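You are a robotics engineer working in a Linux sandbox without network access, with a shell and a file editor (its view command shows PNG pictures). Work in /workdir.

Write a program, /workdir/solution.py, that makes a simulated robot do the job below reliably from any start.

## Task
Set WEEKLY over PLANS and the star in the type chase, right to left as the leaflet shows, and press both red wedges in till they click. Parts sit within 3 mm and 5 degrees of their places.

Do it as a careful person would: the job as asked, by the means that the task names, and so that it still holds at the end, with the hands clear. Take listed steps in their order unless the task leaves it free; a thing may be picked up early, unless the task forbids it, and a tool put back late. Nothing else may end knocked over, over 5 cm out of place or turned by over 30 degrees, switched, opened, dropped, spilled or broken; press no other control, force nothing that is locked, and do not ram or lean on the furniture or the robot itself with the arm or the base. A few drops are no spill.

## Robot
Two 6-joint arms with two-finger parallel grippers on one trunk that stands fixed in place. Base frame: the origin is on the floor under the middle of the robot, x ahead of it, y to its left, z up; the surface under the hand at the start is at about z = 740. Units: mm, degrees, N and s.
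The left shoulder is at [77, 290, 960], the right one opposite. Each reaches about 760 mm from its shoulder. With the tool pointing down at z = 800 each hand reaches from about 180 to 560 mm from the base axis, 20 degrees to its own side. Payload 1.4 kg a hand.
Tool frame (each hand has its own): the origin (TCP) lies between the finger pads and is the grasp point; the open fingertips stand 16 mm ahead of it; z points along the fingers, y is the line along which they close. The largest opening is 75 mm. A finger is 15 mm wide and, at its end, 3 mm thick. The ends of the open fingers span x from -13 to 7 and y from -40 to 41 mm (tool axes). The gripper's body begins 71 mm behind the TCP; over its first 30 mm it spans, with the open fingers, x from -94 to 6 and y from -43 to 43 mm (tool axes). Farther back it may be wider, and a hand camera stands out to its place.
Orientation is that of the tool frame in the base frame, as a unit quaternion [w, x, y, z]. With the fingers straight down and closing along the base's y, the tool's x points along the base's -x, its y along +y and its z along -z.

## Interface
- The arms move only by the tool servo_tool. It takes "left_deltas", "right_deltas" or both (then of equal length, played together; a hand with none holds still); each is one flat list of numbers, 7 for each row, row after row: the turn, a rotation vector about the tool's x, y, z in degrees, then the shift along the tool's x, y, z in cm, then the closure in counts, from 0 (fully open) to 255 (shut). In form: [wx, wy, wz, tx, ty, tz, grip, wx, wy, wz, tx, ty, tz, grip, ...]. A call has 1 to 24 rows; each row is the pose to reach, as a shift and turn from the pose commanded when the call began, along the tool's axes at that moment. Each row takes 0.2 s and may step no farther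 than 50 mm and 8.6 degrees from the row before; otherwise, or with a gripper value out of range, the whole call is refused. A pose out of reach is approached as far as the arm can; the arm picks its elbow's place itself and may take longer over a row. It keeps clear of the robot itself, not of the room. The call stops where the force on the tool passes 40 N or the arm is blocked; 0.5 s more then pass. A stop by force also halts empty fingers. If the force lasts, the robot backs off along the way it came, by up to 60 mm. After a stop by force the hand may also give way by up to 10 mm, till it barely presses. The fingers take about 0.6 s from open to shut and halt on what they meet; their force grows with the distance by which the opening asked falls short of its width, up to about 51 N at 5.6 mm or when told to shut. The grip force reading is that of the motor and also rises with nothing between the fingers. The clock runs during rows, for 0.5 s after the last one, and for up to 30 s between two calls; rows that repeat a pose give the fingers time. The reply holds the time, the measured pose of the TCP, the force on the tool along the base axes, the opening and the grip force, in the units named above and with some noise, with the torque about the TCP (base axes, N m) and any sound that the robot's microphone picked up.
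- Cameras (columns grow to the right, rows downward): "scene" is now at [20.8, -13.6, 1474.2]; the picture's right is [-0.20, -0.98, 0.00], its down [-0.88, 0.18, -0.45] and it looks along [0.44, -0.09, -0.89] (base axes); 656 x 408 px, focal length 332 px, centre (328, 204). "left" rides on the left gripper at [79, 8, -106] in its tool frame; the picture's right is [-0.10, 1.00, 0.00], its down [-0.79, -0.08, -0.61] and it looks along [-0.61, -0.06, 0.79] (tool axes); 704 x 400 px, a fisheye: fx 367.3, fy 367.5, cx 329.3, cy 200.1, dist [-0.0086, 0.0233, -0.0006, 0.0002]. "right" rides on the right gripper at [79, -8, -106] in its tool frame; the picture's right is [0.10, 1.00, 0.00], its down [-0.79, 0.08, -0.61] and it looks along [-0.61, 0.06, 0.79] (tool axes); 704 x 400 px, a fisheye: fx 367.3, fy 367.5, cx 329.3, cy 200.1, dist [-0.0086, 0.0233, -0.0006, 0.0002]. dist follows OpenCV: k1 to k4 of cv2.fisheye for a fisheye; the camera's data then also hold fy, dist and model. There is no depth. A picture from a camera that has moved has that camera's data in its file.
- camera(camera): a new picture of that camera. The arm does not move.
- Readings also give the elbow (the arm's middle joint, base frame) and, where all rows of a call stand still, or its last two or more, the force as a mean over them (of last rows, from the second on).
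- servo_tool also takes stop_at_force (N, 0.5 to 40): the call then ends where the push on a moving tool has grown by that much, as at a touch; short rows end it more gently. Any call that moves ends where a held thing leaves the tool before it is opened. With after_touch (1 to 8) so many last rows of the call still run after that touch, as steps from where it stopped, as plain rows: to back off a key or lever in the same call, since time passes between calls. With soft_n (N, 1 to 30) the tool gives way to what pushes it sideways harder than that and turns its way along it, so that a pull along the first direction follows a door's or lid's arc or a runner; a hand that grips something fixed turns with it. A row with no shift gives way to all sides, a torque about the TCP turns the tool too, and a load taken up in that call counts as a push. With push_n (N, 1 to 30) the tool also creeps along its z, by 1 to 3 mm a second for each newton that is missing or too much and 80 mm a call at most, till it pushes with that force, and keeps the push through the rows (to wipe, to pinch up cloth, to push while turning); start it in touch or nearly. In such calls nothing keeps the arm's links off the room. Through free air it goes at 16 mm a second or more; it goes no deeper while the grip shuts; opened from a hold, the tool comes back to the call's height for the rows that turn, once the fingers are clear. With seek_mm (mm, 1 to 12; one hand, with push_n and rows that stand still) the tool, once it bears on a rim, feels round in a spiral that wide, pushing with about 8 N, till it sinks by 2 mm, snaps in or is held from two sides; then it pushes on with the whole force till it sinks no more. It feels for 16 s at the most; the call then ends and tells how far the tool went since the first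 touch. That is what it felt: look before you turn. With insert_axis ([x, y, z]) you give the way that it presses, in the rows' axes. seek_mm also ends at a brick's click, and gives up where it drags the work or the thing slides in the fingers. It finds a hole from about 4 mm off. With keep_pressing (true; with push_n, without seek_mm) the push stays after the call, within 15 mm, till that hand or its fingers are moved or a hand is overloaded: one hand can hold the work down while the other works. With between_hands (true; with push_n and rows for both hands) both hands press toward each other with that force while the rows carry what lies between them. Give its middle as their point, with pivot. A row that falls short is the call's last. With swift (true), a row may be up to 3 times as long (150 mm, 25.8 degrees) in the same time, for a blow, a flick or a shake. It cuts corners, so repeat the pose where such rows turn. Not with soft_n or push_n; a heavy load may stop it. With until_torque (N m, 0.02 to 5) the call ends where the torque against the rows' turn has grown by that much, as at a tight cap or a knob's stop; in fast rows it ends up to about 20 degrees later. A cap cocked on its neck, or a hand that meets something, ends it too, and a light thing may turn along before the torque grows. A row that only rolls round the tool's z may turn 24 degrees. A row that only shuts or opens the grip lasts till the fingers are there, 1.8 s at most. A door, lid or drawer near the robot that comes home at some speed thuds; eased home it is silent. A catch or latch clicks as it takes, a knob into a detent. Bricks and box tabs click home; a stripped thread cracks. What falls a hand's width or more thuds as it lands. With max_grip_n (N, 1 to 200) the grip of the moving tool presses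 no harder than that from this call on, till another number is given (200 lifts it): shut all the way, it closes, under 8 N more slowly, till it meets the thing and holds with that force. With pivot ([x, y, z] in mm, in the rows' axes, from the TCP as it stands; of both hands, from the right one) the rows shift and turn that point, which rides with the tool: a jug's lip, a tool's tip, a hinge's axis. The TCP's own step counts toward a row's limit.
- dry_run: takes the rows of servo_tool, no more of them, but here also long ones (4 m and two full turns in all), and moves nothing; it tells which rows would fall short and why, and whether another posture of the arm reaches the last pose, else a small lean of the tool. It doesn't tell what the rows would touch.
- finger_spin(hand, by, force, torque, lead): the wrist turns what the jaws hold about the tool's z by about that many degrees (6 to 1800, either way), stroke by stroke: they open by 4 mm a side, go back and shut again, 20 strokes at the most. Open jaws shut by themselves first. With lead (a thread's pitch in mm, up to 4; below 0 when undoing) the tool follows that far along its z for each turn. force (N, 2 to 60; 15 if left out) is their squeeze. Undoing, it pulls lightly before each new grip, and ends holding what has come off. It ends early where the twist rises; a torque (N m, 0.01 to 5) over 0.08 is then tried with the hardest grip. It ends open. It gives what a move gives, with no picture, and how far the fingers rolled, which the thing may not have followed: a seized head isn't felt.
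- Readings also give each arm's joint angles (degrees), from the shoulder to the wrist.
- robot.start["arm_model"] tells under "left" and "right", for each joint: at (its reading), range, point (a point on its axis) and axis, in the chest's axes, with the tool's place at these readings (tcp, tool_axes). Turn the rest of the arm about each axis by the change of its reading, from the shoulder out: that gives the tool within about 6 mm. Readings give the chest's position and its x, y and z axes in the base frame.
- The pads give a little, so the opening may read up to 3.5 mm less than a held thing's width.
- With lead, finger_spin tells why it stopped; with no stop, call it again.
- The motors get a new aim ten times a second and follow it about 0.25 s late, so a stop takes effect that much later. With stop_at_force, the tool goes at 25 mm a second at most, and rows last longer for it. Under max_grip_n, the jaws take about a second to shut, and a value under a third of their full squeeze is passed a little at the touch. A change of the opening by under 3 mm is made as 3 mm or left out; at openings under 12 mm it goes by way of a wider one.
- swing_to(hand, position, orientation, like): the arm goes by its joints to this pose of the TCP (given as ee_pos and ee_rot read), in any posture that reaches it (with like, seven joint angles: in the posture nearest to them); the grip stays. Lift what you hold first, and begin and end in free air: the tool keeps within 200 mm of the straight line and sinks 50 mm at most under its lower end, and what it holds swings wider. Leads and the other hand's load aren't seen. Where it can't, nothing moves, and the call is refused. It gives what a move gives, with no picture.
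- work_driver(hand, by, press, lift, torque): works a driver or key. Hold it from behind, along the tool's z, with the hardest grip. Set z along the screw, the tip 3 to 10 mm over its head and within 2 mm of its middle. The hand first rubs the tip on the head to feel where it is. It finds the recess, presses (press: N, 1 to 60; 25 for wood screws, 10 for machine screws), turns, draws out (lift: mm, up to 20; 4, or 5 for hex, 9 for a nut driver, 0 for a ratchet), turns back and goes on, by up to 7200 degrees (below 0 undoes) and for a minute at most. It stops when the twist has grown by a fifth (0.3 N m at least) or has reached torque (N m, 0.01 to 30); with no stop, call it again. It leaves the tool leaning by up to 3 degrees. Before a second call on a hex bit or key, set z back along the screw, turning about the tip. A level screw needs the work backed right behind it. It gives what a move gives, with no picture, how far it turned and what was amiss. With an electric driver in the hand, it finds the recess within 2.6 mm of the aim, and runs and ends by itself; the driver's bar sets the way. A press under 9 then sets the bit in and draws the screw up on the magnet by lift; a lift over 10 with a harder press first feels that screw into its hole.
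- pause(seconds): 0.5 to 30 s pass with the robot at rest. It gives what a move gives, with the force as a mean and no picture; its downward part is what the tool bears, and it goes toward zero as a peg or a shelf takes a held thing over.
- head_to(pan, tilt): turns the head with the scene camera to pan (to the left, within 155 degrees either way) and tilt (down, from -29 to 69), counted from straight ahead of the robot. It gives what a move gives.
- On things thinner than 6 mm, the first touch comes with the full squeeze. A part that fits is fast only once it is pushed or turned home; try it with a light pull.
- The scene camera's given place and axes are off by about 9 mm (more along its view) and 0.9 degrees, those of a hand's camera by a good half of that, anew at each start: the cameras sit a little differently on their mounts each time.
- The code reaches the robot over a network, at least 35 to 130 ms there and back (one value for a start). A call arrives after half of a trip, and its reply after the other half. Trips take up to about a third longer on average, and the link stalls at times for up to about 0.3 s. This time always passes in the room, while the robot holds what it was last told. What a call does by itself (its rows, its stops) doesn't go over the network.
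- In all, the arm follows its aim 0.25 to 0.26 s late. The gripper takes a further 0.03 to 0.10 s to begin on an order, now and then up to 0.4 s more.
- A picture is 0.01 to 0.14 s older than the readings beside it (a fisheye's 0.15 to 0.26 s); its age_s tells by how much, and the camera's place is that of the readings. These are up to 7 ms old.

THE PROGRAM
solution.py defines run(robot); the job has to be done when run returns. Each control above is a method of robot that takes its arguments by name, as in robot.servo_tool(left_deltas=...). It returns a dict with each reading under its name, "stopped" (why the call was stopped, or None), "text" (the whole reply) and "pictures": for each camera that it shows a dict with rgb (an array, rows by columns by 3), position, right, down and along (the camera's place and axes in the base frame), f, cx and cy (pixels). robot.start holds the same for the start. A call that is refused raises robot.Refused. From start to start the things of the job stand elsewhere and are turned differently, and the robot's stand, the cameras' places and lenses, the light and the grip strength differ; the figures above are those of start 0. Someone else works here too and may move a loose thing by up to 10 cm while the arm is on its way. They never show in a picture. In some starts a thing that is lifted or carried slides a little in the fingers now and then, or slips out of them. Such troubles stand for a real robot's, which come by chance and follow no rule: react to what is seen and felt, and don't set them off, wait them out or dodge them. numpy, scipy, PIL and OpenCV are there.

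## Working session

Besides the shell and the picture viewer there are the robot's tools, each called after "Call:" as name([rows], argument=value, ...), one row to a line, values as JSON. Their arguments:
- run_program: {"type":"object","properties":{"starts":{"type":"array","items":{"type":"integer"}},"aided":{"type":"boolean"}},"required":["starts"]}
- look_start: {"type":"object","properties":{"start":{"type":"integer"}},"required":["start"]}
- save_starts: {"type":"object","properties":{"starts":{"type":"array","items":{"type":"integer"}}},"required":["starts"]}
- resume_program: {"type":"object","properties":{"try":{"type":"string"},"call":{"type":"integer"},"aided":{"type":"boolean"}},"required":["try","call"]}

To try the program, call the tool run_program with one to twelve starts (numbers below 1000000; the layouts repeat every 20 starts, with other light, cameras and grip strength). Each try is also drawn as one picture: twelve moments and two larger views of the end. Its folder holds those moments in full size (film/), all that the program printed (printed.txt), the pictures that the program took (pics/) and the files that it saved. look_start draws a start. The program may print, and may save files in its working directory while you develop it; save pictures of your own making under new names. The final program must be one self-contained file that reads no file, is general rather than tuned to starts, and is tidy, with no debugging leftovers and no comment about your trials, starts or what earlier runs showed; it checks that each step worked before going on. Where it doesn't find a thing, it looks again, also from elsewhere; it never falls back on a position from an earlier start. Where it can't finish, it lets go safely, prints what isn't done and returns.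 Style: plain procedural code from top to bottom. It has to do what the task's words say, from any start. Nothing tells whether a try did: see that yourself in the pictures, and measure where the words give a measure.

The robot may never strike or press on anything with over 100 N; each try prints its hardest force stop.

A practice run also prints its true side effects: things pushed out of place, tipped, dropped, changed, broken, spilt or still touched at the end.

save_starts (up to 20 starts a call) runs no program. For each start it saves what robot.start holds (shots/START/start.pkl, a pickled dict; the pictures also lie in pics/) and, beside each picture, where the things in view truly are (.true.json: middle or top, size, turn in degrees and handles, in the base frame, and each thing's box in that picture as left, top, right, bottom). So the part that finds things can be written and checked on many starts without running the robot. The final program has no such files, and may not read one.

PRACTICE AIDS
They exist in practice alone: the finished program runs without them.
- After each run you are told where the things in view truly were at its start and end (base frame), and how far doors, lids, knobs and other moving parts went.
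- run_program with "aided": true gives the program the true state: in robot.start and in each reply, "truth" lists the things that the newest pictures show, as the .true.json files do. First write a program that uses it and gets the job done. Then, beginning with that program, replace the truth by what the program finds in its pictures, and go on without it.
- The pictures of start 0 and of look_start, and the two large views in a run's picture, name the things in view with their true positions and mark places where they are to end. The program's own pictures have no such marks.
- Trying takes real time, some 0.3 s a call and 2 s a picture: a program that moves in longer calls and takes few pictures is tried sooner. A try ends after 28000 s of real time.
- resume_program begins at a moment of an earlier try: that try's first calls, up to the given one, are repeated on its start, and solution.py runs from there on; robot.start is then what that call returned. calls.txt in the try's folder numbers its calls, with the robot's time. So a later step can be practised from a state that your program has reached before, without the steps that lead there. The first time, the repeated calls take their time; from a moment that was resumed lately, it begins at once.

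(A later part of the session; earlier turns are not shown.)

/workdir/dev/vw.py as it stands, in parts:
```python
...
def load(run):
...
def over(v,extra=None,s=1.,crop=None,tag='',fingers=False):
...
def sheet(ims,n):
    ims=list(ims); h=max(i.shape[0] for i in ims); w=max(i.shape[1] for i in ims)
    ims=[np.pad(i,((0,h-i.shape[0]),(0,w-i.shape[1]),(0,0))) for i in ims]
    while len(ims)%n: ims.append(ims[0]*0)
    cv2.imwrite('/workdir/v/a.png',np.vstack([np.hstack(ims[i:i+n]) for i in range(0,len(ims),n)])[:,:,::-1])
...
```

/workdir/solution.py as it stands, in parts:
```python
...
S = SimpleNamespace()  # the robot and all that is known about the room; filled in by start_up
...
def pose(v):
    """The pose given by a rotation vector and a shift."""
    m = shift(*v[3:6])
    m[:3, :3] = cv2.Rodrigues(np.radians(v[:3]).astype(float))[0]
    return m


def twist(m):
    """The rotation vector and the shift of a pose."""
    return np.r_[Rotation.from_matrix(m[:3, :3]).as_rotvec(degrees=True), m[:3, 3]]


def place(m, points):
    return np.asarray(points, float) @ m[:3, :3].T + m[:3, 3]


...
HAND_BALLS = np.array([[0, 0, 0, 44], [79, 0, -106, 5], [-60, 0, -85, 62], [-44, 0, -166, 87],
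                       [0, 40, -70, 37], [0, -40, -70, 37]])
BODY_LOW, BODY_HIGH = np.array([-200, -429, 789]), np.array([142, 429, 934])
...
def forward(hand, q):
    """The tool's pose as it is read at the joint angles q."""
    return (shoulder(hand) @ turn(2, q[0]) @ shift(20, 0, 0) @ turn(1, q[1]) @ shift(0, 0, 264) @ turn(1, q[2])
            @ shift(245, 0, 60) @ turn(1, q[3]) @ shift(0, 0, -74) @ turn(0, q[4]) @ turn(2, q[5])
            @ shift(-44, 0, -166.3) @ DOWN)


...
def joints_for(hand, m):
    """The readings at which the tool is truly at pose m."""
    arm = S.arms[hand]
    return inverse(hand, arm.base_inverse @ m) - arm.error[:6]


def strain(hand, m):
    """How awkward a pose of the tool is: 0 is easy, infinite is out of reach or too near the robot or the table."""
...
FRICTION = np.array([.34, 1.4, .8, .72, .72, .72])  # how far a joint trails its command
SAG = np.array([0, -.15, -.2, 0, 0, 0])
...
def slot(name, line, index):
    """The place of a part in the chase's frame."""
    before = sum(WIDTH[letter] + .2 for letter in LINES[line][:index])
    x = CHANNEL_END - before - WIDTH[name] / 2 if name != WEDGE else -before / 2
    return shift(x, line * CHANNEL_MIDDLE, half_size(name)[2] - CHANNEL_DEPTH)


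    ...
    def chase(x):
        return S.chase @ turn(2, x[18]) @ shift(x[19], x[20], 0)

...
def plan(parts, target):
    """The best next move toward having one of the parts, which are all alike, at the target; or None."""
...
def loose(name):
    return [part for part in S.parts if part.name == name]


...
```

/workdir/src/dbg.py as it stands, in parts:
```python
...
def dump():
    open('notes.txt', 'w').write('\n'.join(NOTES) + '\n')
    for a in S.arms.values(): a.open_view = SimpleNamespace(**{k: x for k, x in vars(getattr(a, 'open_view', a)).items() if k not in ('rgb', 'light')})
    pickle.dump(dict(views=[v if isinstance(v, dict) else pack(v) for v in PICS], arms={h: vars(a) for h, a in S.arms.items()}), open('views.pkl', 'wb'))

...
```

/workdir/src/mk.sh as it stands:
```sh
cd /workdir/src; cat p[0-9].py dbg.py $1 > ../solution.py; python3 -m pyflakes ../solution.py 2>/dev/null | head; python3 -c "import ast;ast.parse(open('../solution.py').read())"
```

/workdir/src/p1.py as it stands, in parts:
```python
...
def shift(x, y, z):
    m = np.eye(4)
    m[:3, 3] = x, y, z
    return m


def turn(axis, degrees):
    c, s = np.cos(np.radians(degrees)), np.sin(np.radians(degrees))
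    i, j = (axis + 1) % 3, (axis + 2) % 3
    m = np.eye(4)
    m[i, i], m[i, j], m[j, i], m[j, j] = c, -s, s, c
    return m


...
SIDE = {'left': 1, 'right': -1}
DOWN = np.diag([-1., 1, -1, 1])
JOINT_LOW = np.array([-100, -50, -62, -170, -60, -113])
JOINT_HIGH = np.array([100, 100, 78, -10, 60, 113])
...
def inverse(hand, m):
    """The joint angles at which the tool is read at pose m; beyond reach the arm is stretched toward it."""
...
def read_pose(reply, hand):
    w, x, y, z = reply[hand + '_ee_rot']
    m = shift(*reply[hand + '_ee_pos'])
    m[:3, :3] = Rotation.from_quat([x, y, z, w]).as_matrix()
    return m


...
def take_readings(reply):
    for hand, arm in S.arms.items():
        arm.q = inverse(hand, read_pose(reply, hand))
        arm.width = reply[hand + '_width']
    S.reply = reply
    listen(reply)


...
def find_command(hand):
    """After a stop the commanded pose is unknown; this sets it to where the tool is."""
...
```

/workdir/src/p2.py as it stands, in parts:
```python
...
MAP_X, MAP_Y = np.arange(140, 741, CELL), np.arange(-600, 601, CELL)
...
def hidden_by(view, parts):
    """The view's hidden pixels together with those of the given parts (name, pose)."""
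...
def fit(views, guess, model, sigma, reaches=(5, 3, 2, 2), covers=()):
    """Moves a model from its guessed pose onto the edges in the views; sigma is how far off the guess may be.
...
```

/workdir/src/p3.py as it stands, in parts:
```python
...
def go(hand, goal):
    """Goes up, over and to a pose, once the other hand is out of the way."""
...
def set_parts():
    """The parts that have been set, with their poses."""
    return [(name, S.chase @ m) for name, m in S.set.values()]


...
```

```bash
cd /workdir; export OMP_NUM_THREADS=1; cat dev/vw.py; sed -n 350,354p runs/019_start43/calls.txt | cut -c1-600; cat > /tmp/a.py <<'E'
import sys,gzip,pickle; sys.path.insert(0,'/workdir')
from solution import *
import glob
vars(S).update(pickle.load(gzip.open(glob.glob('/workdir/runs/019_start43/snap_S*')[0])))
p=loose('S')
mv=plan(p,S.chase@slot('S',-1,4))
print(mv.hand,mv.cost,twist(mv.pose))
m=mv.pose@mv.grip
print(m)
q=joints_for('left',m);print(q, strain('left',m))
for dq in (0*FRICTION,FRICTION*[0,1,-1,0,0,0]+SAG,FRICTION*[-1,1,-1,1,1,1]+SAG):
  balls=place(forward('left',q+dq),HAND_BALLS[:,:3]);print(balls,(norm(balls - np.clip(balls, BODY_LOW, BODY_HIGH), axis=1) - HAND_BALLS[:, 3]))
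E
python3 /tmp/a.py; ls dev; grep -n "dry_run" src/x*.py | head
```

```text
import sys,pickle,time,glob,os; sys.path.insert(0,'/workdir/dev')
exec(''.join(open(f).read() for f in sorted(glob.glob('/workdir/src/p[0-9].py'))))
np.set_printoptions(precision=2,suppress=True,linewidth=170)
def note(*a): pass
def load(run):
    d=pickle.load(open(glob.glob(f'/workdir/runs/{run}*/views.pkl')[0],'rb')); V=[None]
    S.arms={h:SimpleNamespace(**a) for h,a in d['arms'].items()}; S.set={}; S.parts=[]; S.votes=np.zeros((len(MAP_Y),len(MAP_X),3),int); S.back=S.paper=np.full(len(MAP_Y),1e3)
    class L:
        def __len__(s): return len(d['views'])+1
        def __getitem__(s,i):
            e=d['views'][i-1]; v=make_view(dict(e['lens'],rgb=cv2.imdecode(e['jpg'],1)),e['camera'])
            for k in ('hand','q','tool','width','extra'):
                if k in e: setattr(v,k,e[k])
            if 'hand' in e: hide_fingers(v,2)
            return v
    return L()
def gam(im,g=.6): return np.clip(255*(np.asarray(im)/255.)**g,0,255).astype(np.uint8)
def over(v,extra=None,s=1.,crop=None,tag='',fingers=False):
    im=cv2.resize(gam(v.rgb),None,fx=s,fy=s,interpolation=cv2.INTER_CUBIC)
    for name,m in (getattr(v,'extra',[]) if extra is None else extra):
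        if m is None: continue
        rows=(chase_model if name=='chase' else part_model(name))(v,(inv(m)@v.camera)[:3,3])
        px,n,f,w,seen=find_edges(v,m,rows,2,v.hidden)
        for u,ff,ww,se in zip(px,f,w,seen):
            if se: cv2.circle(im,tuple(int(x) for x in (u+.5)*s),1 if s>1.2 else 0,(0,255,0) if ww>.3 and abs(ff)<.7 else (255,0,255),-1)
    if fingers:
        for c in finger_chains(v.hand,v.width): cv2.polylines(im,[((project(v,place(v.tool,c))+.5)*s).astype(np.int32)],False,(0,200,255))
    if crop: im=im[int(crop[1]*s):int(crop[3]*s),int(crop[0]*s):int(crop[2]*s)].copy()
    cv2.putText(im,str(tag),(4,16),0,.55,(255,255,0),2); return im
def sheet(ims,n):
    ims=list(ims); h=max(i.shape[0] for i in ims); w=max(i.shape[1] for i in ims)
    ims=[np.pad(i,((0,h-i.shape[0]),(0,w-i.shape[1]),(0,0))) for i in ims]
    while len(ims)%n: ims.append(ims[0]*0)
    cv2.imwrite('/workdir/v/a.png',np.vstack([np.hstack(ims[i:i+n]) for i in range(0,len(ims),n)])[:,:,::-1])
def zoom(v,f,s=4,r=42,tag=''):
    c=project(v,f.pose[:3,3]).astype(int); x0,y0=max(0,c[0]-r),max(0,c[1]-r)
    im=cv2.resize(gam(v.rgb[y0:y0+2*r,x0:x0+2*r],.5),None,fx=s,fy=s,interpolation=cv2.INTER_CUBIC)
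    rows=part_model(f.name,f.pose[2,:3])(v,(inv(f.pose)@v.camera)[:3,3])
    px,n,fo,w,seen=find_edges(v,f.pose,rows,2,v.hidden)
    for u,nn,ff,ww,se in zip(px-[x0,y0],n,fo,w,seen):
        if se:
            a=tuple(int(x) for x in (u+.5)*s); cv2.circle(im,a,1,(0,255,0) if ww>.5 else (255,255,0) if ww>.1 else (255,0,255),-1)
            if ww>.1: cv2.line(im,a,tuple(int(x) for x in (u+.5+ff*nn)*s),(0,255,255))
    cv2.putText(im,f'{tag} {f.name} {f.share:.2f}',(4,16),0,.55,(255,255,0),2); return im
if __name__=='__main__':
    V=load(sys.argv[1]); I=[int(x) for x in sys.argv[2].split(',')]; s=float(sys.argv[3]) if len(sys.argv)>3 else 1
    crop=eval(sys.argv[4]) if len(sys.argv)>4 else (80,0,600,320)
    sheet([over(V[i],s=s,crop=crop,tag=i,fingers=len(sys.argv)>5) for i in I],max(1,int(1700/((crop[2]-crop[0])*s))))
350 714.3 s servo_tool
351 715.5 s servo_tool
352 716.9 s servo_tool
353 718.2 s servo_tool
354 719.4 s servo_tool
left 7.401100307984372 [   0.    -0.4 -177.8  275.4 -174.8  757.6]
[[  -1.    -0.     0.2  273.1]
 [  -0.     1.     0.  -174.8]
 [  -0.2   -0.    -1.   776. ]
 [   0.     0.     0.     1. ]]
[-66.2  66.  -43.5 -30.5  10.2  66.9] 1.2440540245674991
[[ 263.5 -186.8  784.2]
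 [ 163.3 -183.4  870.5]
 [ 303.5 -180.4  880. ]
 [ 270.3 -176.5  955.5]
 [ 247.5 -143.1  850.1]
 [ 248.9 -222.9  854.8]] [77.5 16.3 99.5 43.1 68.5 69.9]
[[ 263.9 -187.7  777.8]
 [ 163.9 -184.7  864.2]
 [ 304.1 -181.7  873.5]
 [ 271.1 -178.1  949.1]
 [ 248.1 -144.3  843.8]
 [ 249.5 -224.1  848.2]] [ 78.4  16.9 100.1  42.9  69.1  70.5]
[[ 261.7 -185.8  777.5]
 [ 161.2 -184.8  863.4]
 [ 301.4 -180.8  873.6]
 [ 267.9 -178.5  949. ]
 [ 245.2 -143.4  844. ]
 [ 247.2 -223.3  847.4]] [76.3 14.2 97.4 39.7 66.2 68.2]
a.txt
b.txt
blk.py
cal.pkl
cam.py
chasefits.pkl
e1.py
e2.py
e3.py
e4.py
fing.pkl
gly.pkl
gly0.py
ins.py
kin.py
lay.py
m1.py
m10.py
m11.py
m12.py
m13.py
m14.py
m15.py
m16.py
m17.py
m18.py
m19.py
m2.py
m20.py
m21.py
m22.py
m23.py
m24.py
m3.py
m4.py
m5.py
m6.py
m7.py
m8.py
m9.py
obs.pkl
obs2.pkl
sm.py
t1.py
t2.py
t3.py
t4.py
t5.py
t6.py
t7.py
t8.py
t9.py
tops.pkl
trk.py
vw.py
xlib.py
```

```bash
cd /workdir; cat > src/x7.py <<'E'
def run(robot):
    S.robot, S.arms, S.set, S.parts, S.locked = robot, {}, {}, [], 0
    S.back = S.paper = np.full(len(MAP_Y), 1e3)
    for hand in SIDE:
        here = read_pose(robot.start, hand)
        S.arms[hand] = SimpleNamespace(aim=inverse(hand, here), grip=0, error=np.zeros(12), base_inverse=np.eye(4), calibrated=False, parked=False, lost=False, still=True, stopped_at=None)
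    take_readings(robot.start)
    for hand in SIDE: find_command(hand)
    rng = np.random.default_rng(0); out = []
    for hand in SIDE:
        go(hand, shift(380, 60 * SIDE[hand], 860) @ DOWN)
        n = 0
        while n < 350:
            m = shift(rng.uniform(170, 340), rng.uniform(-330, 420) * SIDE[hand], rng.uniform(755, 860)) @ turn(2, rng.uniform(0, 360)) @ DOWN @ turn(1, rng.uniform(-45, 45)) @ turn(0, rng.uniform(-9, 9))
            q = inverse(hand, m)
            if np.minimum(q - JOINT_LOW, JOINT_HIGH - q).min() < 2 or norm(forward(hand, q) - m) > .1: continue
            balls = place(m, HAND_BALLS[:, :3])
            room = (norm(balls - np.clip(balls, BODY_LOW, BODY_HIGH), axis=1) - HAND_BALLS[:, 3]).min()
            if not (-8 < room < 40 or q[0] * SIDE[hand] < -60 and room > 0 and rng.random() < .3): continue
            origin, rows, a = inv(forward(hand, S.arms[hand].aim)), [], S.arms[hand].aim
            v = twist(origin @ m); rows += [*v[:3].tolist(), *(v[3:] / 10).tolist(), 0]
            r = robot.dry_run(**{hand + '_deltas': rows}); n += 1
            out.append((hand, m, q, room, r['text']))
    pickle.dump(out, open('dry.pkl', 'wb'))
E
sh src/mk.sh x7.py
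```

```text
(no output)
```

Call:
run_program(starts=[0], aided=true)

```text
start 0: the program ran to its end; ended at 53 s after 708 calls; force stops 0; side effects: none; picture: runs/020_start0/film.png
truly, at the start (base frame, mm): type chase middle [412.0, -48.0, 750.0], turned -42.0 degrees; letter w type block middle [539.0, 335.0, 758.0], turned 117.0 degrees; letter e type block middle [409.0, -375.0, 758.0], turned -176.0 degrees; letter e type block middle [440.0, 332.0, 758.0], turned -119.0 degrees; letter k type block middle [366.0, -456.0, 758.0], turned 9.0 degrees; letter l type block middle [385.0, -334.0, 758.0], turned 100.0 degrees; letter y type block middle [333.0, 221.0, 758.0], turned -103.0 degrees; letter p type block middle [500.0, 161.0, 758.0], turned -67.0 degrees; letter l type block middle [486.0, -333.0, 758.0], turned -128.0 degrees; letter a type block middle [289.0, -317.0, 752.0], turned 96.0 degrees; letter n type block middle [388.0, 234.0, 758.0], turned -15.0 degrees; letter s type block middle [338.0, -234.0, 758.0], turned -124.0 degrees; star type block middle [547.0, 133.0, 758.0], turned 164.0 degrees; locking wedge middle [398.0, 344.0, 756.0], turned 134.0 degrees; locking wedge middle [347.0, 177.0, 756.0], turned 90.0 degrees; letter r type block middle [367.0, -417.0, 758.0], turned -86.0 degrees
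truly, at the end (base frame, mm): type chase middle [412.0, -48.0, 750.0], turned -42.0 degrees; letter w type block middle [539.0, 335.0, 758.0], turned 117.0 degrees; letter e type block middle [409.0, -375.0, 758.0], turned -176.0 degrees; letter e type block middle [440.0, 332.0, 758.0], turned -119.0 degrees; letter k type block middle [366.0, -456.0, 758.0], turned 9.0 degrees; letter l type block middle [385.0, -334.0, 758.0], turned 100.0 degrees; letter y type block middle [333.0, 221.0, 758.0], turned -103.0 degrees; letter p type block middle [500.0, 161.0, 758.0], turned -67.0 degrees; letter l type block middle [486.0, -333.0, 758.0], turned -128.0 degrees; letter a type block middle [289.0, -317.0, 752.0], turned 96.0 degrees; letter n type block middle [388.0, 234.0, 758.0], turned -15.0 degrees; letter s type block middle [338.0, -234.0, 758.0], turned -124.0 degrees; star type block middle [547.0, 133.0, 758.0], turned 164.0 degrees; locking wedge middle [398.0, 344.0, 756.0], turned 134.0 degrees; locking wedge middle [347.0, 177.0, 756.0], turned 90.0 degrees; letter m type block middle [445.0, -273.0, 758.0], turned -91.0 degrees
```

```bash
cd /workdir; export OMP_NUM_THREADS=1; cat > /tmp/a.py <<'E'
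import sys,gzip,pickle,re,collections; sys.path.insert(0,'/workdir')
from solution import *
D=pickle.load(open('/workdir/runs/020_start0/dry.pkl','rb'))
print(collections.Counter(re.sub(r'-?\d+(\.\d+)?','#',d[4])[:170] for d in D).most_common(8))
bad=np.array(["robot's body" in d[4] for d in D]); room=np.array([d[3] for d in D])
for lo in range(-10,60,5):
    k=(room>=lo)&(room<lo+5); print(lo,k.sum(),bad[k].sum())
for d in D:
    if "robot's body" in d[4] and d[3]>5:
        balls = place(d[1], HAND_BALLS[:, :3]); r=(norm(balls - np.clip(balls, BODY_LOW, BODY_HIGH), axis=1) - HAND_BALLS[:, 3])
        print(d[0],d[2].round(),r.round(),balls[r.argmin()].round(),re.findall(r'short by [\d.]+',d[4]))
E
python3 /tmp/a.py | head -70
```

```text
[('every row is in reach', 555), ("left hand would fall short: row # (row #: the arm would meet the robot's body; short by # mm and # degrees; no clear posture reaches the last pose from here; it does with", 62), ("right hand would fall short: row # (row #: the arm would meet the robot's body; short by # mm and # degrees; no clear posture reaches the last pose from here; it does wit", 58), ("left hand would fall short: row # (row #: the arm would meet the robot's body; short by # mm and # degrees; no clear posture reaches the last pose from here)", 14), ("right hand would fall short: row # (row #: the arm would meet the robot's body; short by # mm and # degrees; no clear posture reaches the last pose from here)", 10), ("left hand would fall short: row # (row #: the arm would meet the robot's body; short by # mm and # degrees; another posture of the arm reaches the last pose)", 1)]
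-10 37 26
-5 97 43
0 66 24
5 62 20
10 76 15
15 69 7
20 71 1
25 65 4
30 69 2
35 77 3
40 2 0
45 1 0
50 3 0
55 1 0
left [-68.  72. -52. -20. -18. -83.] [ 56. 189.  10.  23.  99.  62.] [ 214. -200.  864.] ['short by 30.0']
left [  13.    5.   67. -100.   -5.   -1.] [124.  43. 116.  38.  90. 103.] [266. 347. 945.] ['short by 10.0']
left [ 26.  20.  42. -31. -12.  19.] [ 5. 53. 51. 47.  7. 67.] [191. 309. 841.] ['short by 20.0']
left [-43.  16.  47. -51.  26.  99.] [56. 33. 57. 11. 19. 84.] [239. 134. 951.] ['short by 20.0']
left [ -2.  26.  45. -42.  18. -25.] [ 8. 37. 70. 69. 67. 24.] [194. 364. 806.] ['short by 7.0']
left [-38.  30.  41. -67. -35.  88.] [ 8. 52. 54. 54. 13. 75.] [194.  28. 791.] ['short by 8.0']
left [-65.  40.  13. -77.  15.  40.] [81. 11. 78.  7. 75. 43.] [236. -77. 936.] ['short by 45.0']
left [ -7.  27.  54. -60. -27.  60.] [ 7. 50. 45. 43.  6. 72.] [185. 223. 840.] ['short by 10.0']
left [-56.  29.  26. -73.  16.  49.] [102.  26. 105.  34.  84.  77.] [173.   6. 846.] ['short by 13.0']
left [-62.  45.   3. -60.   4.  23.] [75. 33. 86. 35. 92. 42.] [180. -13. 846.] ['short by 5.0']
left [-18.   1.  63. -61. -25. -83.] [27. 96. 15.  8. 85.  7.] [186. 253. 855.] ['short by 10.0']
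left [ 15.  -1.  66. -91.  -3. -18.] [105.  27. 104.  33.  84.  80.] [174. 366. 854.] ['short by 17.0']
left [-69.  66. -39. -54. -33. -42.] [ 22. 128.  16.  28.  90.  21.] [ 220. -258.  894.] ['short by 14.0']
left [-65.  35.  19. -87.  23.  31.] [112.  37.  87.   6.  98.  61.] [233. -67. 952.] ['short by 14.0']
left [ 48.  45.  28. -33. -18.  16.] [23. 62. 45. 51.  6. 81.] [185. 431. 833.] ['short by 9.0']
left [-18.  -3.  63. -58.  -3. -75.] [38. 87. 22.  8. 89.  9.] [231. 245. 967.] ['short by 3.0']
left [ -19.    4.   72. -108.    4.   -7.] [109.  32.  92.  14.  94.  63.] [243. 236. 935.] ['short by 26.0']
left [-43.  16.  43. -60.  27.  83.] [ 90.  41.  88.  29.  50. 101.] [255. 115. 957.] ['short by 6.0']
left [-34.   8.  63. -85.  16.  60.] [74.  9. 73.  7. 37. 73.] [236. 182. 939.] ['short by 33.0']
left [ -6. -16.  56. -48.   5. -13.] [38. 15. 66. 50. 47. 23.] [135. 324. 954.] ['short by 23.0']
left [ 31.   3.  66. -92.  -6.  -6.] [82. 13. 80. 11. 45. 76.] [238. 405. 949.] ['short by 54.0']
left [-64.  61. -26. -52.  15.  60.] [115.  39. 119.  51.  96.  91.] [ 186. -166.  825.] ['short by 14.0']
left [-12.  -4.  67. -85.   4.  -2.] [89. 16. 92. 26. 78. 60.] [163. 286. 863.] ['short by 5.0']
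left [   7.  -17.   75. -100.   -8.  -10.] [127.  37.  96.  16.  90.  84.] [233. 323. 982.] ['short by 19.0']
left [ -8. -16.  72. -88. -17. -19.] [90. 24. 75. 13. 86. 43.] [231. 275. 979.] ['short by 9.0']
left [-65.  59. -27. -47.  12.  39.] [ 95.  35. 104.  42.  98.  64.] [ 182. -120.  849.] ['short by 8.0']
left [-46.  13.  52. -84.  16.  21.] [89. 18. 85. 14. 81. 52.] [242. 109. 953.] ['short by 15.0']
left [-33.   3.  65. -91.  17.  20.] [94. 14. 87. 11. 73. 62.] [238. 186. 952.] ['short by 28.0']
left [-59.  30.  34. -97.  11.  25.] [101.  34.  87.  14.  96.  54.] [243.  -5. 933.] ['short by 13.0']
right [ 44.   5.  54. -78. -32. -65.] [114.  36.  90.  16.  98.  64.] [ 237. -129.  974.] ['short by 8.0']
right [ 46.  14.  52. -88. -25. -52.] [114.  31. 100.  19.  91.  76.] [ 247. -110.  947.] ['short by 18.0']
right [ 67.  56. -20. -45. -21. -53.] [85. 11. 87. 17. 55. 72.] [158. 120. 836.] ['short by 40.0']
right [ 45.  39.  27. -35.  -2.  -1.] [ 5. 31. 52. 44.  6. 64.] [ 191. -174.  784.] ['short by 7.0']
right [ 69.  71. -45. -18. -42. -93.] [124.  43.  96.  12. 104.  73.] [241. 174. 924.] ['short by 18.0']
right [ 40.   4.  63. -98.  -2. -17.] [83. 14. 78.  9. 44. 77.] [ 235. -152.  960.] ['short by 17.0']
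right [ 59.  41.   9. -58.  -7. -82.] [75. 21. 94. 41. 83. 52.] [168. 102. 860.] ['short by 6.0']
right [ 33.  20.  48. -75. -10. -32.] [ 90.  28. 111.  55.  80.  80.] [ 175. -160.  848.] ['short by 10.0']
right [ 14.  21.  51. -54.  24. -67.] [13. 55. 53. 51. 78. 13.] [ 199. -158.  798.] ['short by 8.0']
right [ 55.  26.  31. -56.  13.  59.] [ 41. 130.  17.  15.  25.  97.] [243. -42. 948.] ['short by 11.0']
right [ -8.  -0.  68. -87.  -6. -19.] [76. 16. 82. 20. 80. 43.] [ 163. -281.  851.] ['short by 29.0']
right [ 54.  36.  25. -62.  41.  99.] [ 30. 172.   8.  36.  47.  87.] [212.  16. 862.] ['short by 26.0']
right [  68.   57.  -20.  -35.  -27. -103.] [88. 23. 76.  6. 85. 42.] [235. 138. 932.] ['short by 48.0']
right [  47.   16.   60. -112.   -3.   -9.] [95. 35. 77.  5. 45. 95.] [ 234. -113.  933.] ['short by 9.0']
right [ 55.  14.  43. -78.  21.  44.] [31. 97. 11.  7.  7. 85.] [227. -59. 973.] ['short by 4.0']
right [ 45.  19.  28. -32.   9.  -1.] [ 8. 44. 56. 59.  8. 61.] [ 194. -131.  853.] ['short by 7.0']
right [-28.   0.  60. -61.   9.  87.] [39. 63. 44.  9.  6. 74.] [ 185. -396.  865.] ['short by 3.0']
right [ 52.  51.   0. -17.   8.  -3.] [11. 55. 65. 68. 22. 78.] [197. -84. 803.] ['short by 7.0']
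right [ 15.  -5.  52. -41.  -3.  -1.] [13. 25. 60. 50. 16. 35.] [ 199. -270.  851.] ['short by 16.0']
right [ 62.  50.  -4. -61.  33.  59.] [ 48. 159.  31.  43.  45. 110.] [235. 148. 865.] ['short by 5.0']
right [  2.   9.  65. -68.   3.  86.] [37. 80. 24.  8.  6. 86.] [ 185. -332.  834.] ['short by 8.0']
right [ 68.  66. -42. -19.   3.  65.] [ 75. 177.  23.  17.  59. 117.] [245. 167. 951.] ['short by 8.0']
right [ 70.  42.  -6. -59. -34. -48.] [104.  18.  76.   7.  57.  76.] [217. 132. 991.] ['short by 3.0']
```

```bash
cd /workdir; export OMP_NUM_THREADS=1; cat > /tmp/a.py <<'E'
import sys,gzip,pickle,re,collections; sys.path.insert(0,'/workdir')
from solution import *
from scipy.optimize import minimize
D=pickle.load(open('/workdir/runs/020_start0/dry.pkl','rb'))
bad=np.array(["robot's body" in d[4] for d in D]); M=np.array([d[1] for d in D])
def room(B,lo,hi):
    P=np.einsum('nij,kj->nki',M[:,:3,:3],B[:,:3])+M[:,None,:3,3]
    return norm(P-np.clip(P,lo,hi),axis=2)-B[:,3]
B0=np.vstack([HAND_BALLS,[[60,0,-130,35]]]).astype(float)
def un(x):
    B=B0.copy(); d=x[:15].reshape(5,3)
    for k,i in enumerate((0,1,2,3,6)): B[i,[0,2,3]]+=d[k]
    B[4]+=[x[15],x[16],x[17],x[18]]; B[5]+=[x[15],-x[16],x[17],x[18]]
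    return B,BODY_LOW+[0,0,x[19]],BODY_HIGH+[0,0,x[20]]
for s in (3,):
  best=None
  for seed in range(6):
    x=np.random.default_rng(seed).normal(size=21)*6
    for s in (5,2.5,1.2):
        f=lambda x:np.logaddexp(0,np.where(bad,1,-1)*room(*un(x)).min(1)/s).sum()+(x**2).sum()/1500
        r=minimize(f,x,method='BFGS',options=dict(maxiter=120)); x=r.x
    ro=room(*un(x)).min(1)
    print(seed,r.fun,((ro<0)!=bad).sum(),np.sort(ro[bad])[-4:],np.sort(ro[~bad])[:3])
    if best is None or r.fun<best[0]: best=r.fun,x
print(un(best[1])); print(np.bincount(room(*un(best[1])).argmin(1)[bad]))
E
python3 /tmp/a.py | head -70
```

```text
0 138.7303395784127 30 [ 6.5  7.4 18.2 30.7] [-4.5 -4.1 -3.4]
1 138.57954687772434 30 [ 6.5  7.3 18.  30.6] [-4.5 -4.  -3.7]
2 127.35167547195584 29 [ 6.7  7.4 17.6 30.6] [-4.4 -4.  -3.5]
3 165.5260953549636 42 [ 7.1 10.1 12.9 31.6] [-12.3  -4.9  -4. ]
4 552.3218660750281 83 [25.  27.4 30.  34.7] [-22.4 -17.3 -13.2]
5 139.50301563988418 30 [ 6.7  7.2 18.8 30.7] [-4.5 -3.3 -2.8]
(array([[ -14.6,    0. ,   -9.9,   65.3],
       [  78.9,    0. , -106.5,    4.5],
       [ -60. ,    0. ,  -85. ,   62. ],
       [ -50.1,    0. ,  -88.4,   92.8],
       [  -4.3,   41.8,  -53.9,   42.8],
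       [  -4.3,  -41.8,  -53.9,   42.8],
       [  91.3,    0. , -127.8,   28.2]]), array([-200. , -429. ,  816.6]), array([142. , 429. , 852.7]))
[25  0  0 32 27 16 45]
```

```bash
cd /workdir; export OMP_NUM_THREADS=1; cat > /tmp/b.py <<'E'
import sys,gzip,pickle,re,collections; sys.path.insert(0,'/workdir')
from solution import *
from scipy.optimize import minimize
D=pickle.load(open('/workdir/runs/020_start0/dry.pkl','rb'))
bad=np.array(["robot's body" in d[4] for d in D]); M=np.array([d[1] for d in D])
def room(B,lo,hi):
    P=np.einsum('nij,kj->nki',M[:,:3,:3],B[:,:3])+M[:,None,:3,3]
    return norm(P-np.clip(P,lo,hi),axis=2)-B[:,3]
B=np.array([[-15,0,-10,65],[-50,0,-88,93],[-4,42,-54,43],[-4,-42,-54,43],[91,0,-128,28.]])
def rep(ro):
    print([(lo,int(((ro>=lo)&(ro<lo+4)).sum()),int(bad[(ro>=lo)&(ro<lo+4)].sum())) for lo in range(-16,36,4)])
rep(room(B,np.array([-200,-429,817]),np.array([142,429,853])).min(1))
rep(room(np.vstack([HAND_BALLS,[[91,0,-128,28]]]),BODY_LOW,BODY_HIGH).min(1))
B0=np.vstack([HAND_BALLS,[[80,0,-130,25]]]).astype(float)
def un(x):
    B=B0.copy(); d=x[:15].reshape(5,3)
    for k,i in enumerate((0,1,2,3,6)): B[i,[0,2,3]]+=d[k]
    B[4]+=[x[15],x[16],x[17],x[18]]; B[5]+=[x[15],-x[16],x[17],x[18]]
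    return B,BODY_LOW+[0,0,x[19]],BODY_HIGH+[0,0,x[20]]
x=np.zeros(21)
for s in (3,1.5):
    f=lambda x:np.minimum(6,np.logaddexp(0,np.where(bad,1,-1)*room(*un(x)).min(1)/s)).sum()+(x**2).sum()/300
    r=minimize(f,x,method='BFGS',options=dict(maxiter=120)); x=r.x
print(r.fun,un(x)); rep(room(*un(x)).min(1))
E
python3 /tmp/b.py; cat dev/lay.py | head -30; ls -t dev/*.py | head -8
```

```text
[(-16, 18, 18), (-12, 24, 24), (-8, 38, 36), (-4, 38, 25), (0, 44, 10), (4, 60, 4), (8, 46, 1), (12, 57, 0), (16, 72, 1), (20, 50, 0), (24, 44, 0), (28, 49, 1), (32, 29, 0)]
[(-16, 14, 3), (-12, 26, 7), (-8, 63, 31), (-4, 68, 24), (0, 45, 12), (4, 41, 16), (8, 58, 3), (12, 44, 4), (16, 47, 2), (20, 35, 0), (24, 44, 0), (28, 35, 1), (32, 37, 0)]
114.88979368811033 (array([[ -14.5,    0. ,   -6.4,   64.4],
       [  79. ,    0. , -106.1,    4.9],
       [ -51. ,    0. ,  -86.8,   91.6],
       [ -42.6,    0. , -164.4,   83.7],
       [  -5.7,   40.6,  -58.3,   44.3],
       [  -5.7,  -40.6,  -58.3,   44.3],
       [  92.1,    0. , -128.1,   27. ]]), array([-200., -429.,  813.]), array([142. , 429. , 853.7]))
[(-16, 22, 22), (-12, 20, 20), (-8, 38, 36), (-4, 41, 30), (0, 43, 9), (4, 60, 4), (8, 45, 0), (12, 60, 0), (16, 69, 1), (20, 47, 0), (24, 46, 0), (28, 48, 1), (32, 32, 0)]
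import json
def layout(s):
    T={}
    for c in ['scene','left','right']:
        for t in json.load(open(f'/workdir/shots/{s}/pics/000_{c}.true.json'))['things']:
            T[(t['name'],tuple(t['centre']))]=t
    out=[]
    for t in T.values():
        n=t['name'].replace('letter ','').replace(' type block','').replace('locking ','').replace('type ','')
        out.append((n.upper() if len(n)==1 else n,t['centre'],t['yaw']))
    return out
dev/ins.py
dev/sm.py
dev/t9.py
dev/t7.py
dev/t8.py
dev/t6.py
dev/t5.py
dev/t4.py
```

```bash
cd /workdir; for f in t7 t8 t9; do echo "## $f"; head -32 dev/$f.py | cut -c1-200; done
```

```text
## t7
from vw import *
import vw,gzip,re
def test(run,snapname,groups):
    V=load(run); arms=S.arms; st=pickle.load(gzip.open(sorted(glob.glob(f'/workdir/runs/{run}/snap_{snapname}*'))[0])); vars(S).update(st); S.arms=arms
    for n,c,ids in groups:
        it=iter([V[i] for i in ids]*3); vw.look=lambda h:next(it); vw.go=lambda *a:None; vw.note=lambda *a:print('   ',str(a[3][:6]).replace(', ',','))
        print(run,n,c); t0=time.time(); S.parts=[]
        inspect(SimpleNamespace(pose=shift(*c),name=n if n==WEDGE else BLANK),n)
        if S.parts: print('  ->',twist(S.parts[-1].pose),round(time.time()-t0,1))
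if __name__=='__main__':
    test('014_start18','E12',[('E',(590,54,750),(46,47,48)),('E',(524,246,756),(52,53,54)),('E',(524,246,756),(60,61,62))])
    L=[l for l in open('/workdir/runs/014_start7/notes.txt') if ' inspect S' in l or 'S right' in l and '=====' in l]; print(''.join(l[:150].rstrip()+'\n' for l in L).replace('np.float64',''))
    test('014_start7','S-14',[('S',(562,-196,749),(85,86,87)),('S',(511,-174,750),(91,92,93))])
## t8
from vw import *
import vw
ims=[]
for run,ids in (('014_start0',(75,79,80,85)),('014_start7',(113,))):
    V=load(run)
    for i in ids:
        v=V[i]
        ex=[e for e in getattr(v,'extra',[]) if e[0]==WEDGE]
        if not ex: print(i,'no wedge'); continue
        grip=inv(ex[0][1])@v.tool
        vw.note=lambda *a:print(i,*[np.round(x,2) if not isinstance(x,str) else x for x in a]); vw.truth_of=lambda *a:''
        g=grip_seen(v,WEDGE,grip)
        im=over(v,[],s=2.5,crop=(240,90,440,260),tag=i)
        for gg,col in ((grip,(255,0,255)),(g,(0,255,0))):
            m=v.tool@inv(gg)
            rows=silhouette(solid(WEDGE),(inv(m)@v.camera)[:3,3],BRIGHT)
            for u in project(v,place(m,rows[:,:3])): cv2.circle(im,tuple(int(x) for x in (u+.5-[240,90])*2.5),1,col,-1)
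        ims.append(im)
sheet(ims,3)
## t9
from vw import *
import re
V=load('017_start28'); L=open('/workdir/runs/017_start28/notes.txt').read().split('\n')
ims=[]
for k,l in enumerate(L):
    if ' inhand ' in l:
        p=int(l.split()[2][1:]); v=V[p]; ex=dict(getattr(v,'extra',[]))
        t=re.search(r'wedge\[(.*?)\]',L[k-1])
        if 'chase' in ex and t:
            rel=(inv(ex['chase'])@ex[WEDGE])[:3,3]+[0,0,10]; tr=np.array(t.group(1).split(),float)
            sight=unit(place(inv(ex['chase']),v.camera[:3,3])-rel)
            print(p,v.hand[0],'lean %.0f'%np.degrees(np.arccos(-v.tool[2,2])),'true-est',(tr-rel).round(1),'sight',sight.round(1),l.split('inhand')[1].split('T[')[0][-40:])
            if p in (3,5,9,10): ims.append(over(v,s=2.2,crop=(200,50,480,260),tag=p,fingers=True))
sheet(ims,2)
```

```bash
cd /workdir; export OMP_NUM_THREADS=1; python3 dev/vw.py 019_start42 70,71 1.6 "(100,0,600,330)"
```

```text
(no output)
```

View /workdir/v/a.png

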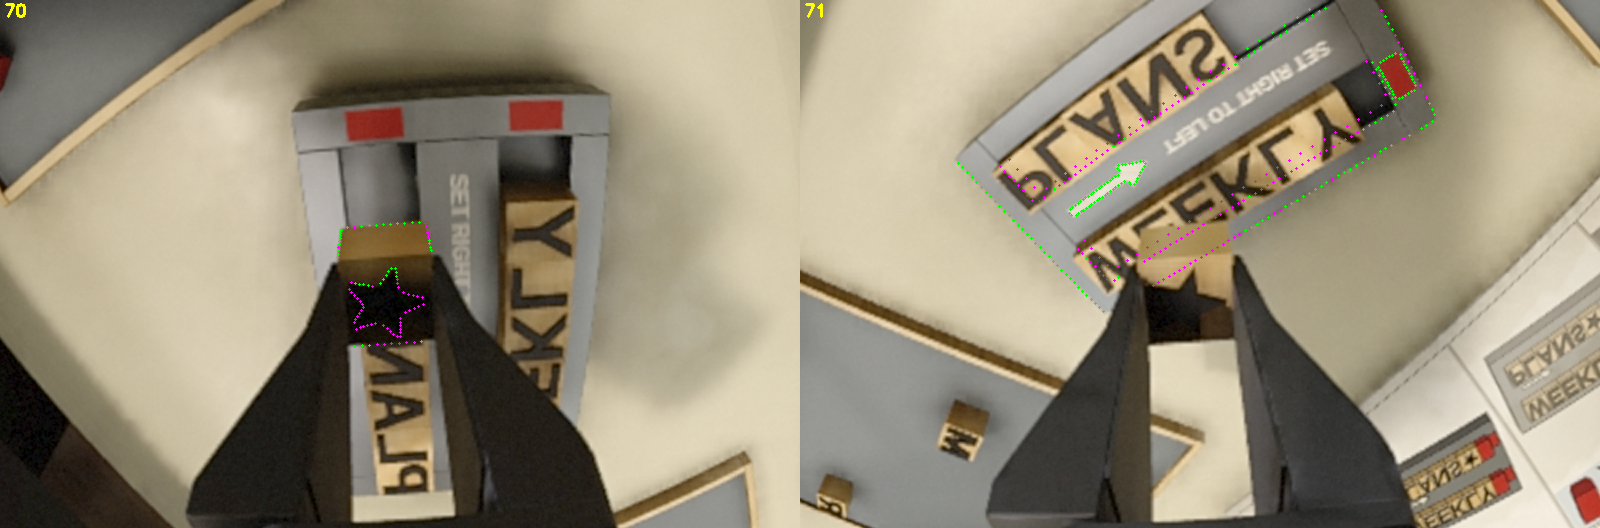

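```bash
cd /workdir; export OMP_NUM_THREADS=1; cat > dev/t10.py <<'E'
from vw import *
import vw,gzip,re
def restore(run,snapname):
    V=load(run); arms=S.arms; st=pickle.load(gzip.open(sorted(glob.glob(f'/workdir/runs/{run}/snap_{snapname}*'))[0])); vars(S).update(st); S.arms=arms
    return V
if __name__=='__main__':
  ims=[]
  for run,sn,ids in (('019_start42','star',(70,73,76)),):
    V=restore(run,sn)
    for i in ids:
        v=V[i]; held=v.extra[:1]; S.chase=dict(V[i+1].extra)['chase']
        F=[fit([v],S.chase@shift(x,y,0),chase_model,(.3,.3,1.5,4,4,1.5),(6,4,3,2),set_parts()+held) for x,y in ((0,0),(-4,-3),(-4,3),(4,-3),(4,3))]
        for f in F: print(i,'%.2f %.0f'%(f.share,f.points),twist(inv(S.chase)@f.pose),f.spread)
        v.hidden=hidden_by(v,set_parts()+held)
        ims.append(over(v,[('chase',max(F,key=lambda f:f.points).pose)],s=2,crop=(240,20,520,300),tag=i))
  sheet(ims,3)
E
cd dev; python3 t10.py; cd ..; grep -h " chase " runs/019_start*/notes.txt | awk '{print $5,$6}' | sort -k2 -n | head -20 | tr '\n' ';'; grep -B2 -A22 -m1 "===== N" runs/019_start44/notes.txt | cut -c1-150
```

```text
70 0.40 80 [-0.01 -0.06 -0.04 -0.44 -1.66 -1.94] [0.22 0.17 0.09 0.11 0.13 0.29]
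70 0.34 69 [ 0.08  0.29 -0.04 -0.82 -2.08 -0.77] [0.23 0.17 0.09 0.11 0.14 0.31]
70 0.39 78 [-0.02 -0.06 -0.07 -0.45 -1.67 -1.92] [0.22 0.17 0.09 0.11 0.13 0.3 ]
70 0.14 28 [-0.05 -0.07  0.03  4.84 -2.26 -0.35] [0.29 0.28 0.16 0.51 0.22 0.5 ]
70 0.14 26 [-0.07 -0.06 -0.03  5.12 -1.65 -1.52] [0.29 0.29 0.16 0.44 0.21 0.49]
73 0.40 79 [ 0.05  0.05  0.12 -0.95 -0.27 -1.51] [0.23 0.16 0.08 0.1  0.12 0.28]
73 0.37 73 [-0.03  0.23  0.17 -1.21 -0.62 -0.45] [0.25 0.2  0.09 0.1  0.13 0.33]
73 0.39 79 [ 0.04  0.06  0.13 -0.95 -0.26 -1.5 ] [0.23 0.16 0.08 0.1  0.12 0.28]
73 0.16 29 [-0.06 -0.09  0.1   4.35 -0.84  0.14] [0.29 0.27 0.15 0.34 0.21 0.47]
73 0.16 30 [-0.06 -0.07  0.15  4.65 -0.27 -1.25] [0.29 0.28 0.15 0.34 0.2  0.44]
76 0.36 71 [ 0.02 -0.03 -0.16 -0.39 -0.74  0.33] [0.25 0.24 0.1  0.1  0.13 0.36]
76 0.20 40 [-0.1  -0.08 -0.24 -4.06 -0.77  1.34] [0.28 0.2  0.11 0.18 0.15 0.31]
76 0.20 40 [-0.11 -0.07 -0.23 -4.08 -0.76  1.31] [0.28 0.2  0.11 0.19 0.15 0.32]
76 0.16 30 [-0.06 -0.05  0.02  5.3  -0.64  0.24] [0.29 0.27 0.15 0.42 0.19 0.43]
76 0.17 33 [-0.04 -0.06  0.1   5.65  0.04 -1.37] [0.29 0.28 0.15 0.44 0.18 0.41]
0.47 56.93;0.50 61.61;0.54 61.79;0.49 63.82;0.67 65.93;0.62 66.29;0.52 67.13;0.67 68.67;0.58 70.41;0.63 71.39;0.52 71.81;0.56 73.52;0.50 73.66;0.56 74.69;0.67 75.30;0.54 76.03;0.56 77.46;0.52 78.10;0.50 79.12;0.66 79.44; 579.6 #287 p56 chase 0.75 99.37 [ 0.   0.1 -0.1  0.7 -0.5 -0.2] [0.2 0.1 0.2]
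 579.6 #287 p56 RESULT A 0.58 [-0.1 -0.3 -0.2 -1.3  0.3  0.2] 0.60 [-1.1 -0.8 -0.5 -1.8  0.1  1.7] T[[ 0.  -1.7  0.3  0.5] tilt 0]
 579.6 #287 p56 ===== N left 1.67 [ -0.1   0.1  14.9 397.8 276.6 756.7] lean 12.12 None
 591.9 #292 p57 sight 0.69 [ 0.1 -1.5 -0.4 -1.7  0.2  2. ] T[[-179.5    1.7   -0.8   -0.7] tilt 0]
 595.9 #294 p57 down [ 0.1 -0.3  0.1 -0.7 -0.2 -0.4]
 597.3 #295 p57 grip 23.00 [ 0.1 -0.2  0.1 -0.6 -0.  -0.2]
 602.0 #298 p58 inhand 0.56 [-0.   0.  -0.1 -0.7  0.4 -0.5] 0.56 [-0.   0.  -0.1 -0.7  0.4 -0.5] T[[179.7   5.    1.2  -1.8] tilt 2]
 604.6 #300 p59 chase 0.59 118.58 [ 0.1 -0.3 -0.1  0.8  1.3 -1.9] [0.3 0.1 0.4]
 606.7 #302 p60 chase 0.62 118.86 [ 0.1 -0.4  0.1  0.3  0.   0.1] [0.3 0.1 0.3]
 606.7 #302 p60 RESULT A 0.61 [-1.1 -0.1 -0.  -1.5 -0.1  0.1] 0.66 [-8.7 -0.6 -3.  -2.9 -0.5  3.7] T[[ 0.  -1.7  0.3  0.5] tilt 0]
 609.2 #304 p61 inhand 0.60 [-0.  -0.  -0.   0.1  0.1 -0. ] 0.60 [-0.  -0.  -0.   0.1  0.1 -0. ] T[[-179.5    4.8   -0.    -0.8] tilt 2]
 611.8 #306 p62 chase 0.65 122.76 [ 0.1 -0.2  0.  -0.5 -0.  -0.3] [0.3 0.1 0.3]
 613.9 #308 p63 chase 0.65 121.83 [-0.  -0.   0.  -0.  -0.1  0.1] [0.3 0.1 0.3]
 613.9 #308 p63 RESULT A 0.61 [-1.1  0.2  0.  -1.3 -0.   0.1] 0.68 [-8.7 -0.2 -2.9 -2.7 -0.4  3.7] T[[ 0.  -1.7  0.3  0.5] tilt 0]
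 616.4 #310 p64 inhand 0.57 [-0.   0.1 -0.  -0.   0.   0. ] 0.57 [-0.   0.1 -0.  -0.   0.   0. ] T[[-179.9    5.6    0.5   -1. ] tilt 1]
 619.1 #312 p65 chase 0.67 130.57 [-0.  -0.   0.1  0.5  0.2 -0.1] [0.3 0.1 0.3]
 628.7 #316 p65 put [-0.2  0.6 -0.4 -0.9 -2.3 -6.2]
 633.8 #320 p66 ===== N left 1.67 [  0.1  -0.1  44.4 252.3 -31.4 752.8] lean 11.90 None
 636.3 #322 p67 sight 0.67 [ 0.2 -0.6  0.3 -0.   0.6  0.1] T[[-179.6    2.2   -5.    -0.9] tilt 0]
 640.1 #324 p67 down [-0.2  0.1  0.   0.3 -1.  -0.4]
 641.5 #325 p67 grip 23.00 [-0.   0.  -0.4  0.8 -1.4 -0.1]
 647.4 #328 p68 inhand 0.50 [-0.  -0.4 -0.1 -0.7  0.3 -0.6] 0.50 [-0.  -0.4 -0.1 -0.7  0.3 -0.6] T[[179.6   4.6   0.4  -1.3] tilt 1]
 650.0 #330 p69 chase 0.66 128.13 [-0.1  0.  -0.1 -0.3 -0.3 -0. ] [0.3 0.1 0.3]
 652.1 #332 p70 chase 0.65 122.49 [-0.  -0.1  0.   0.   0.1  0. ] [0.3 0.1 0.3]
 652.1 #332 p70 RESULT A 0.61 [-1.   0.2 -0.2 -1.3 -0.1  0.1] 0.67 [-8.2 -0.  -3.3 -2.8 -0.4  3.8] T[[ 0.  -1.7  0.3  0.5] tilt 0]
```

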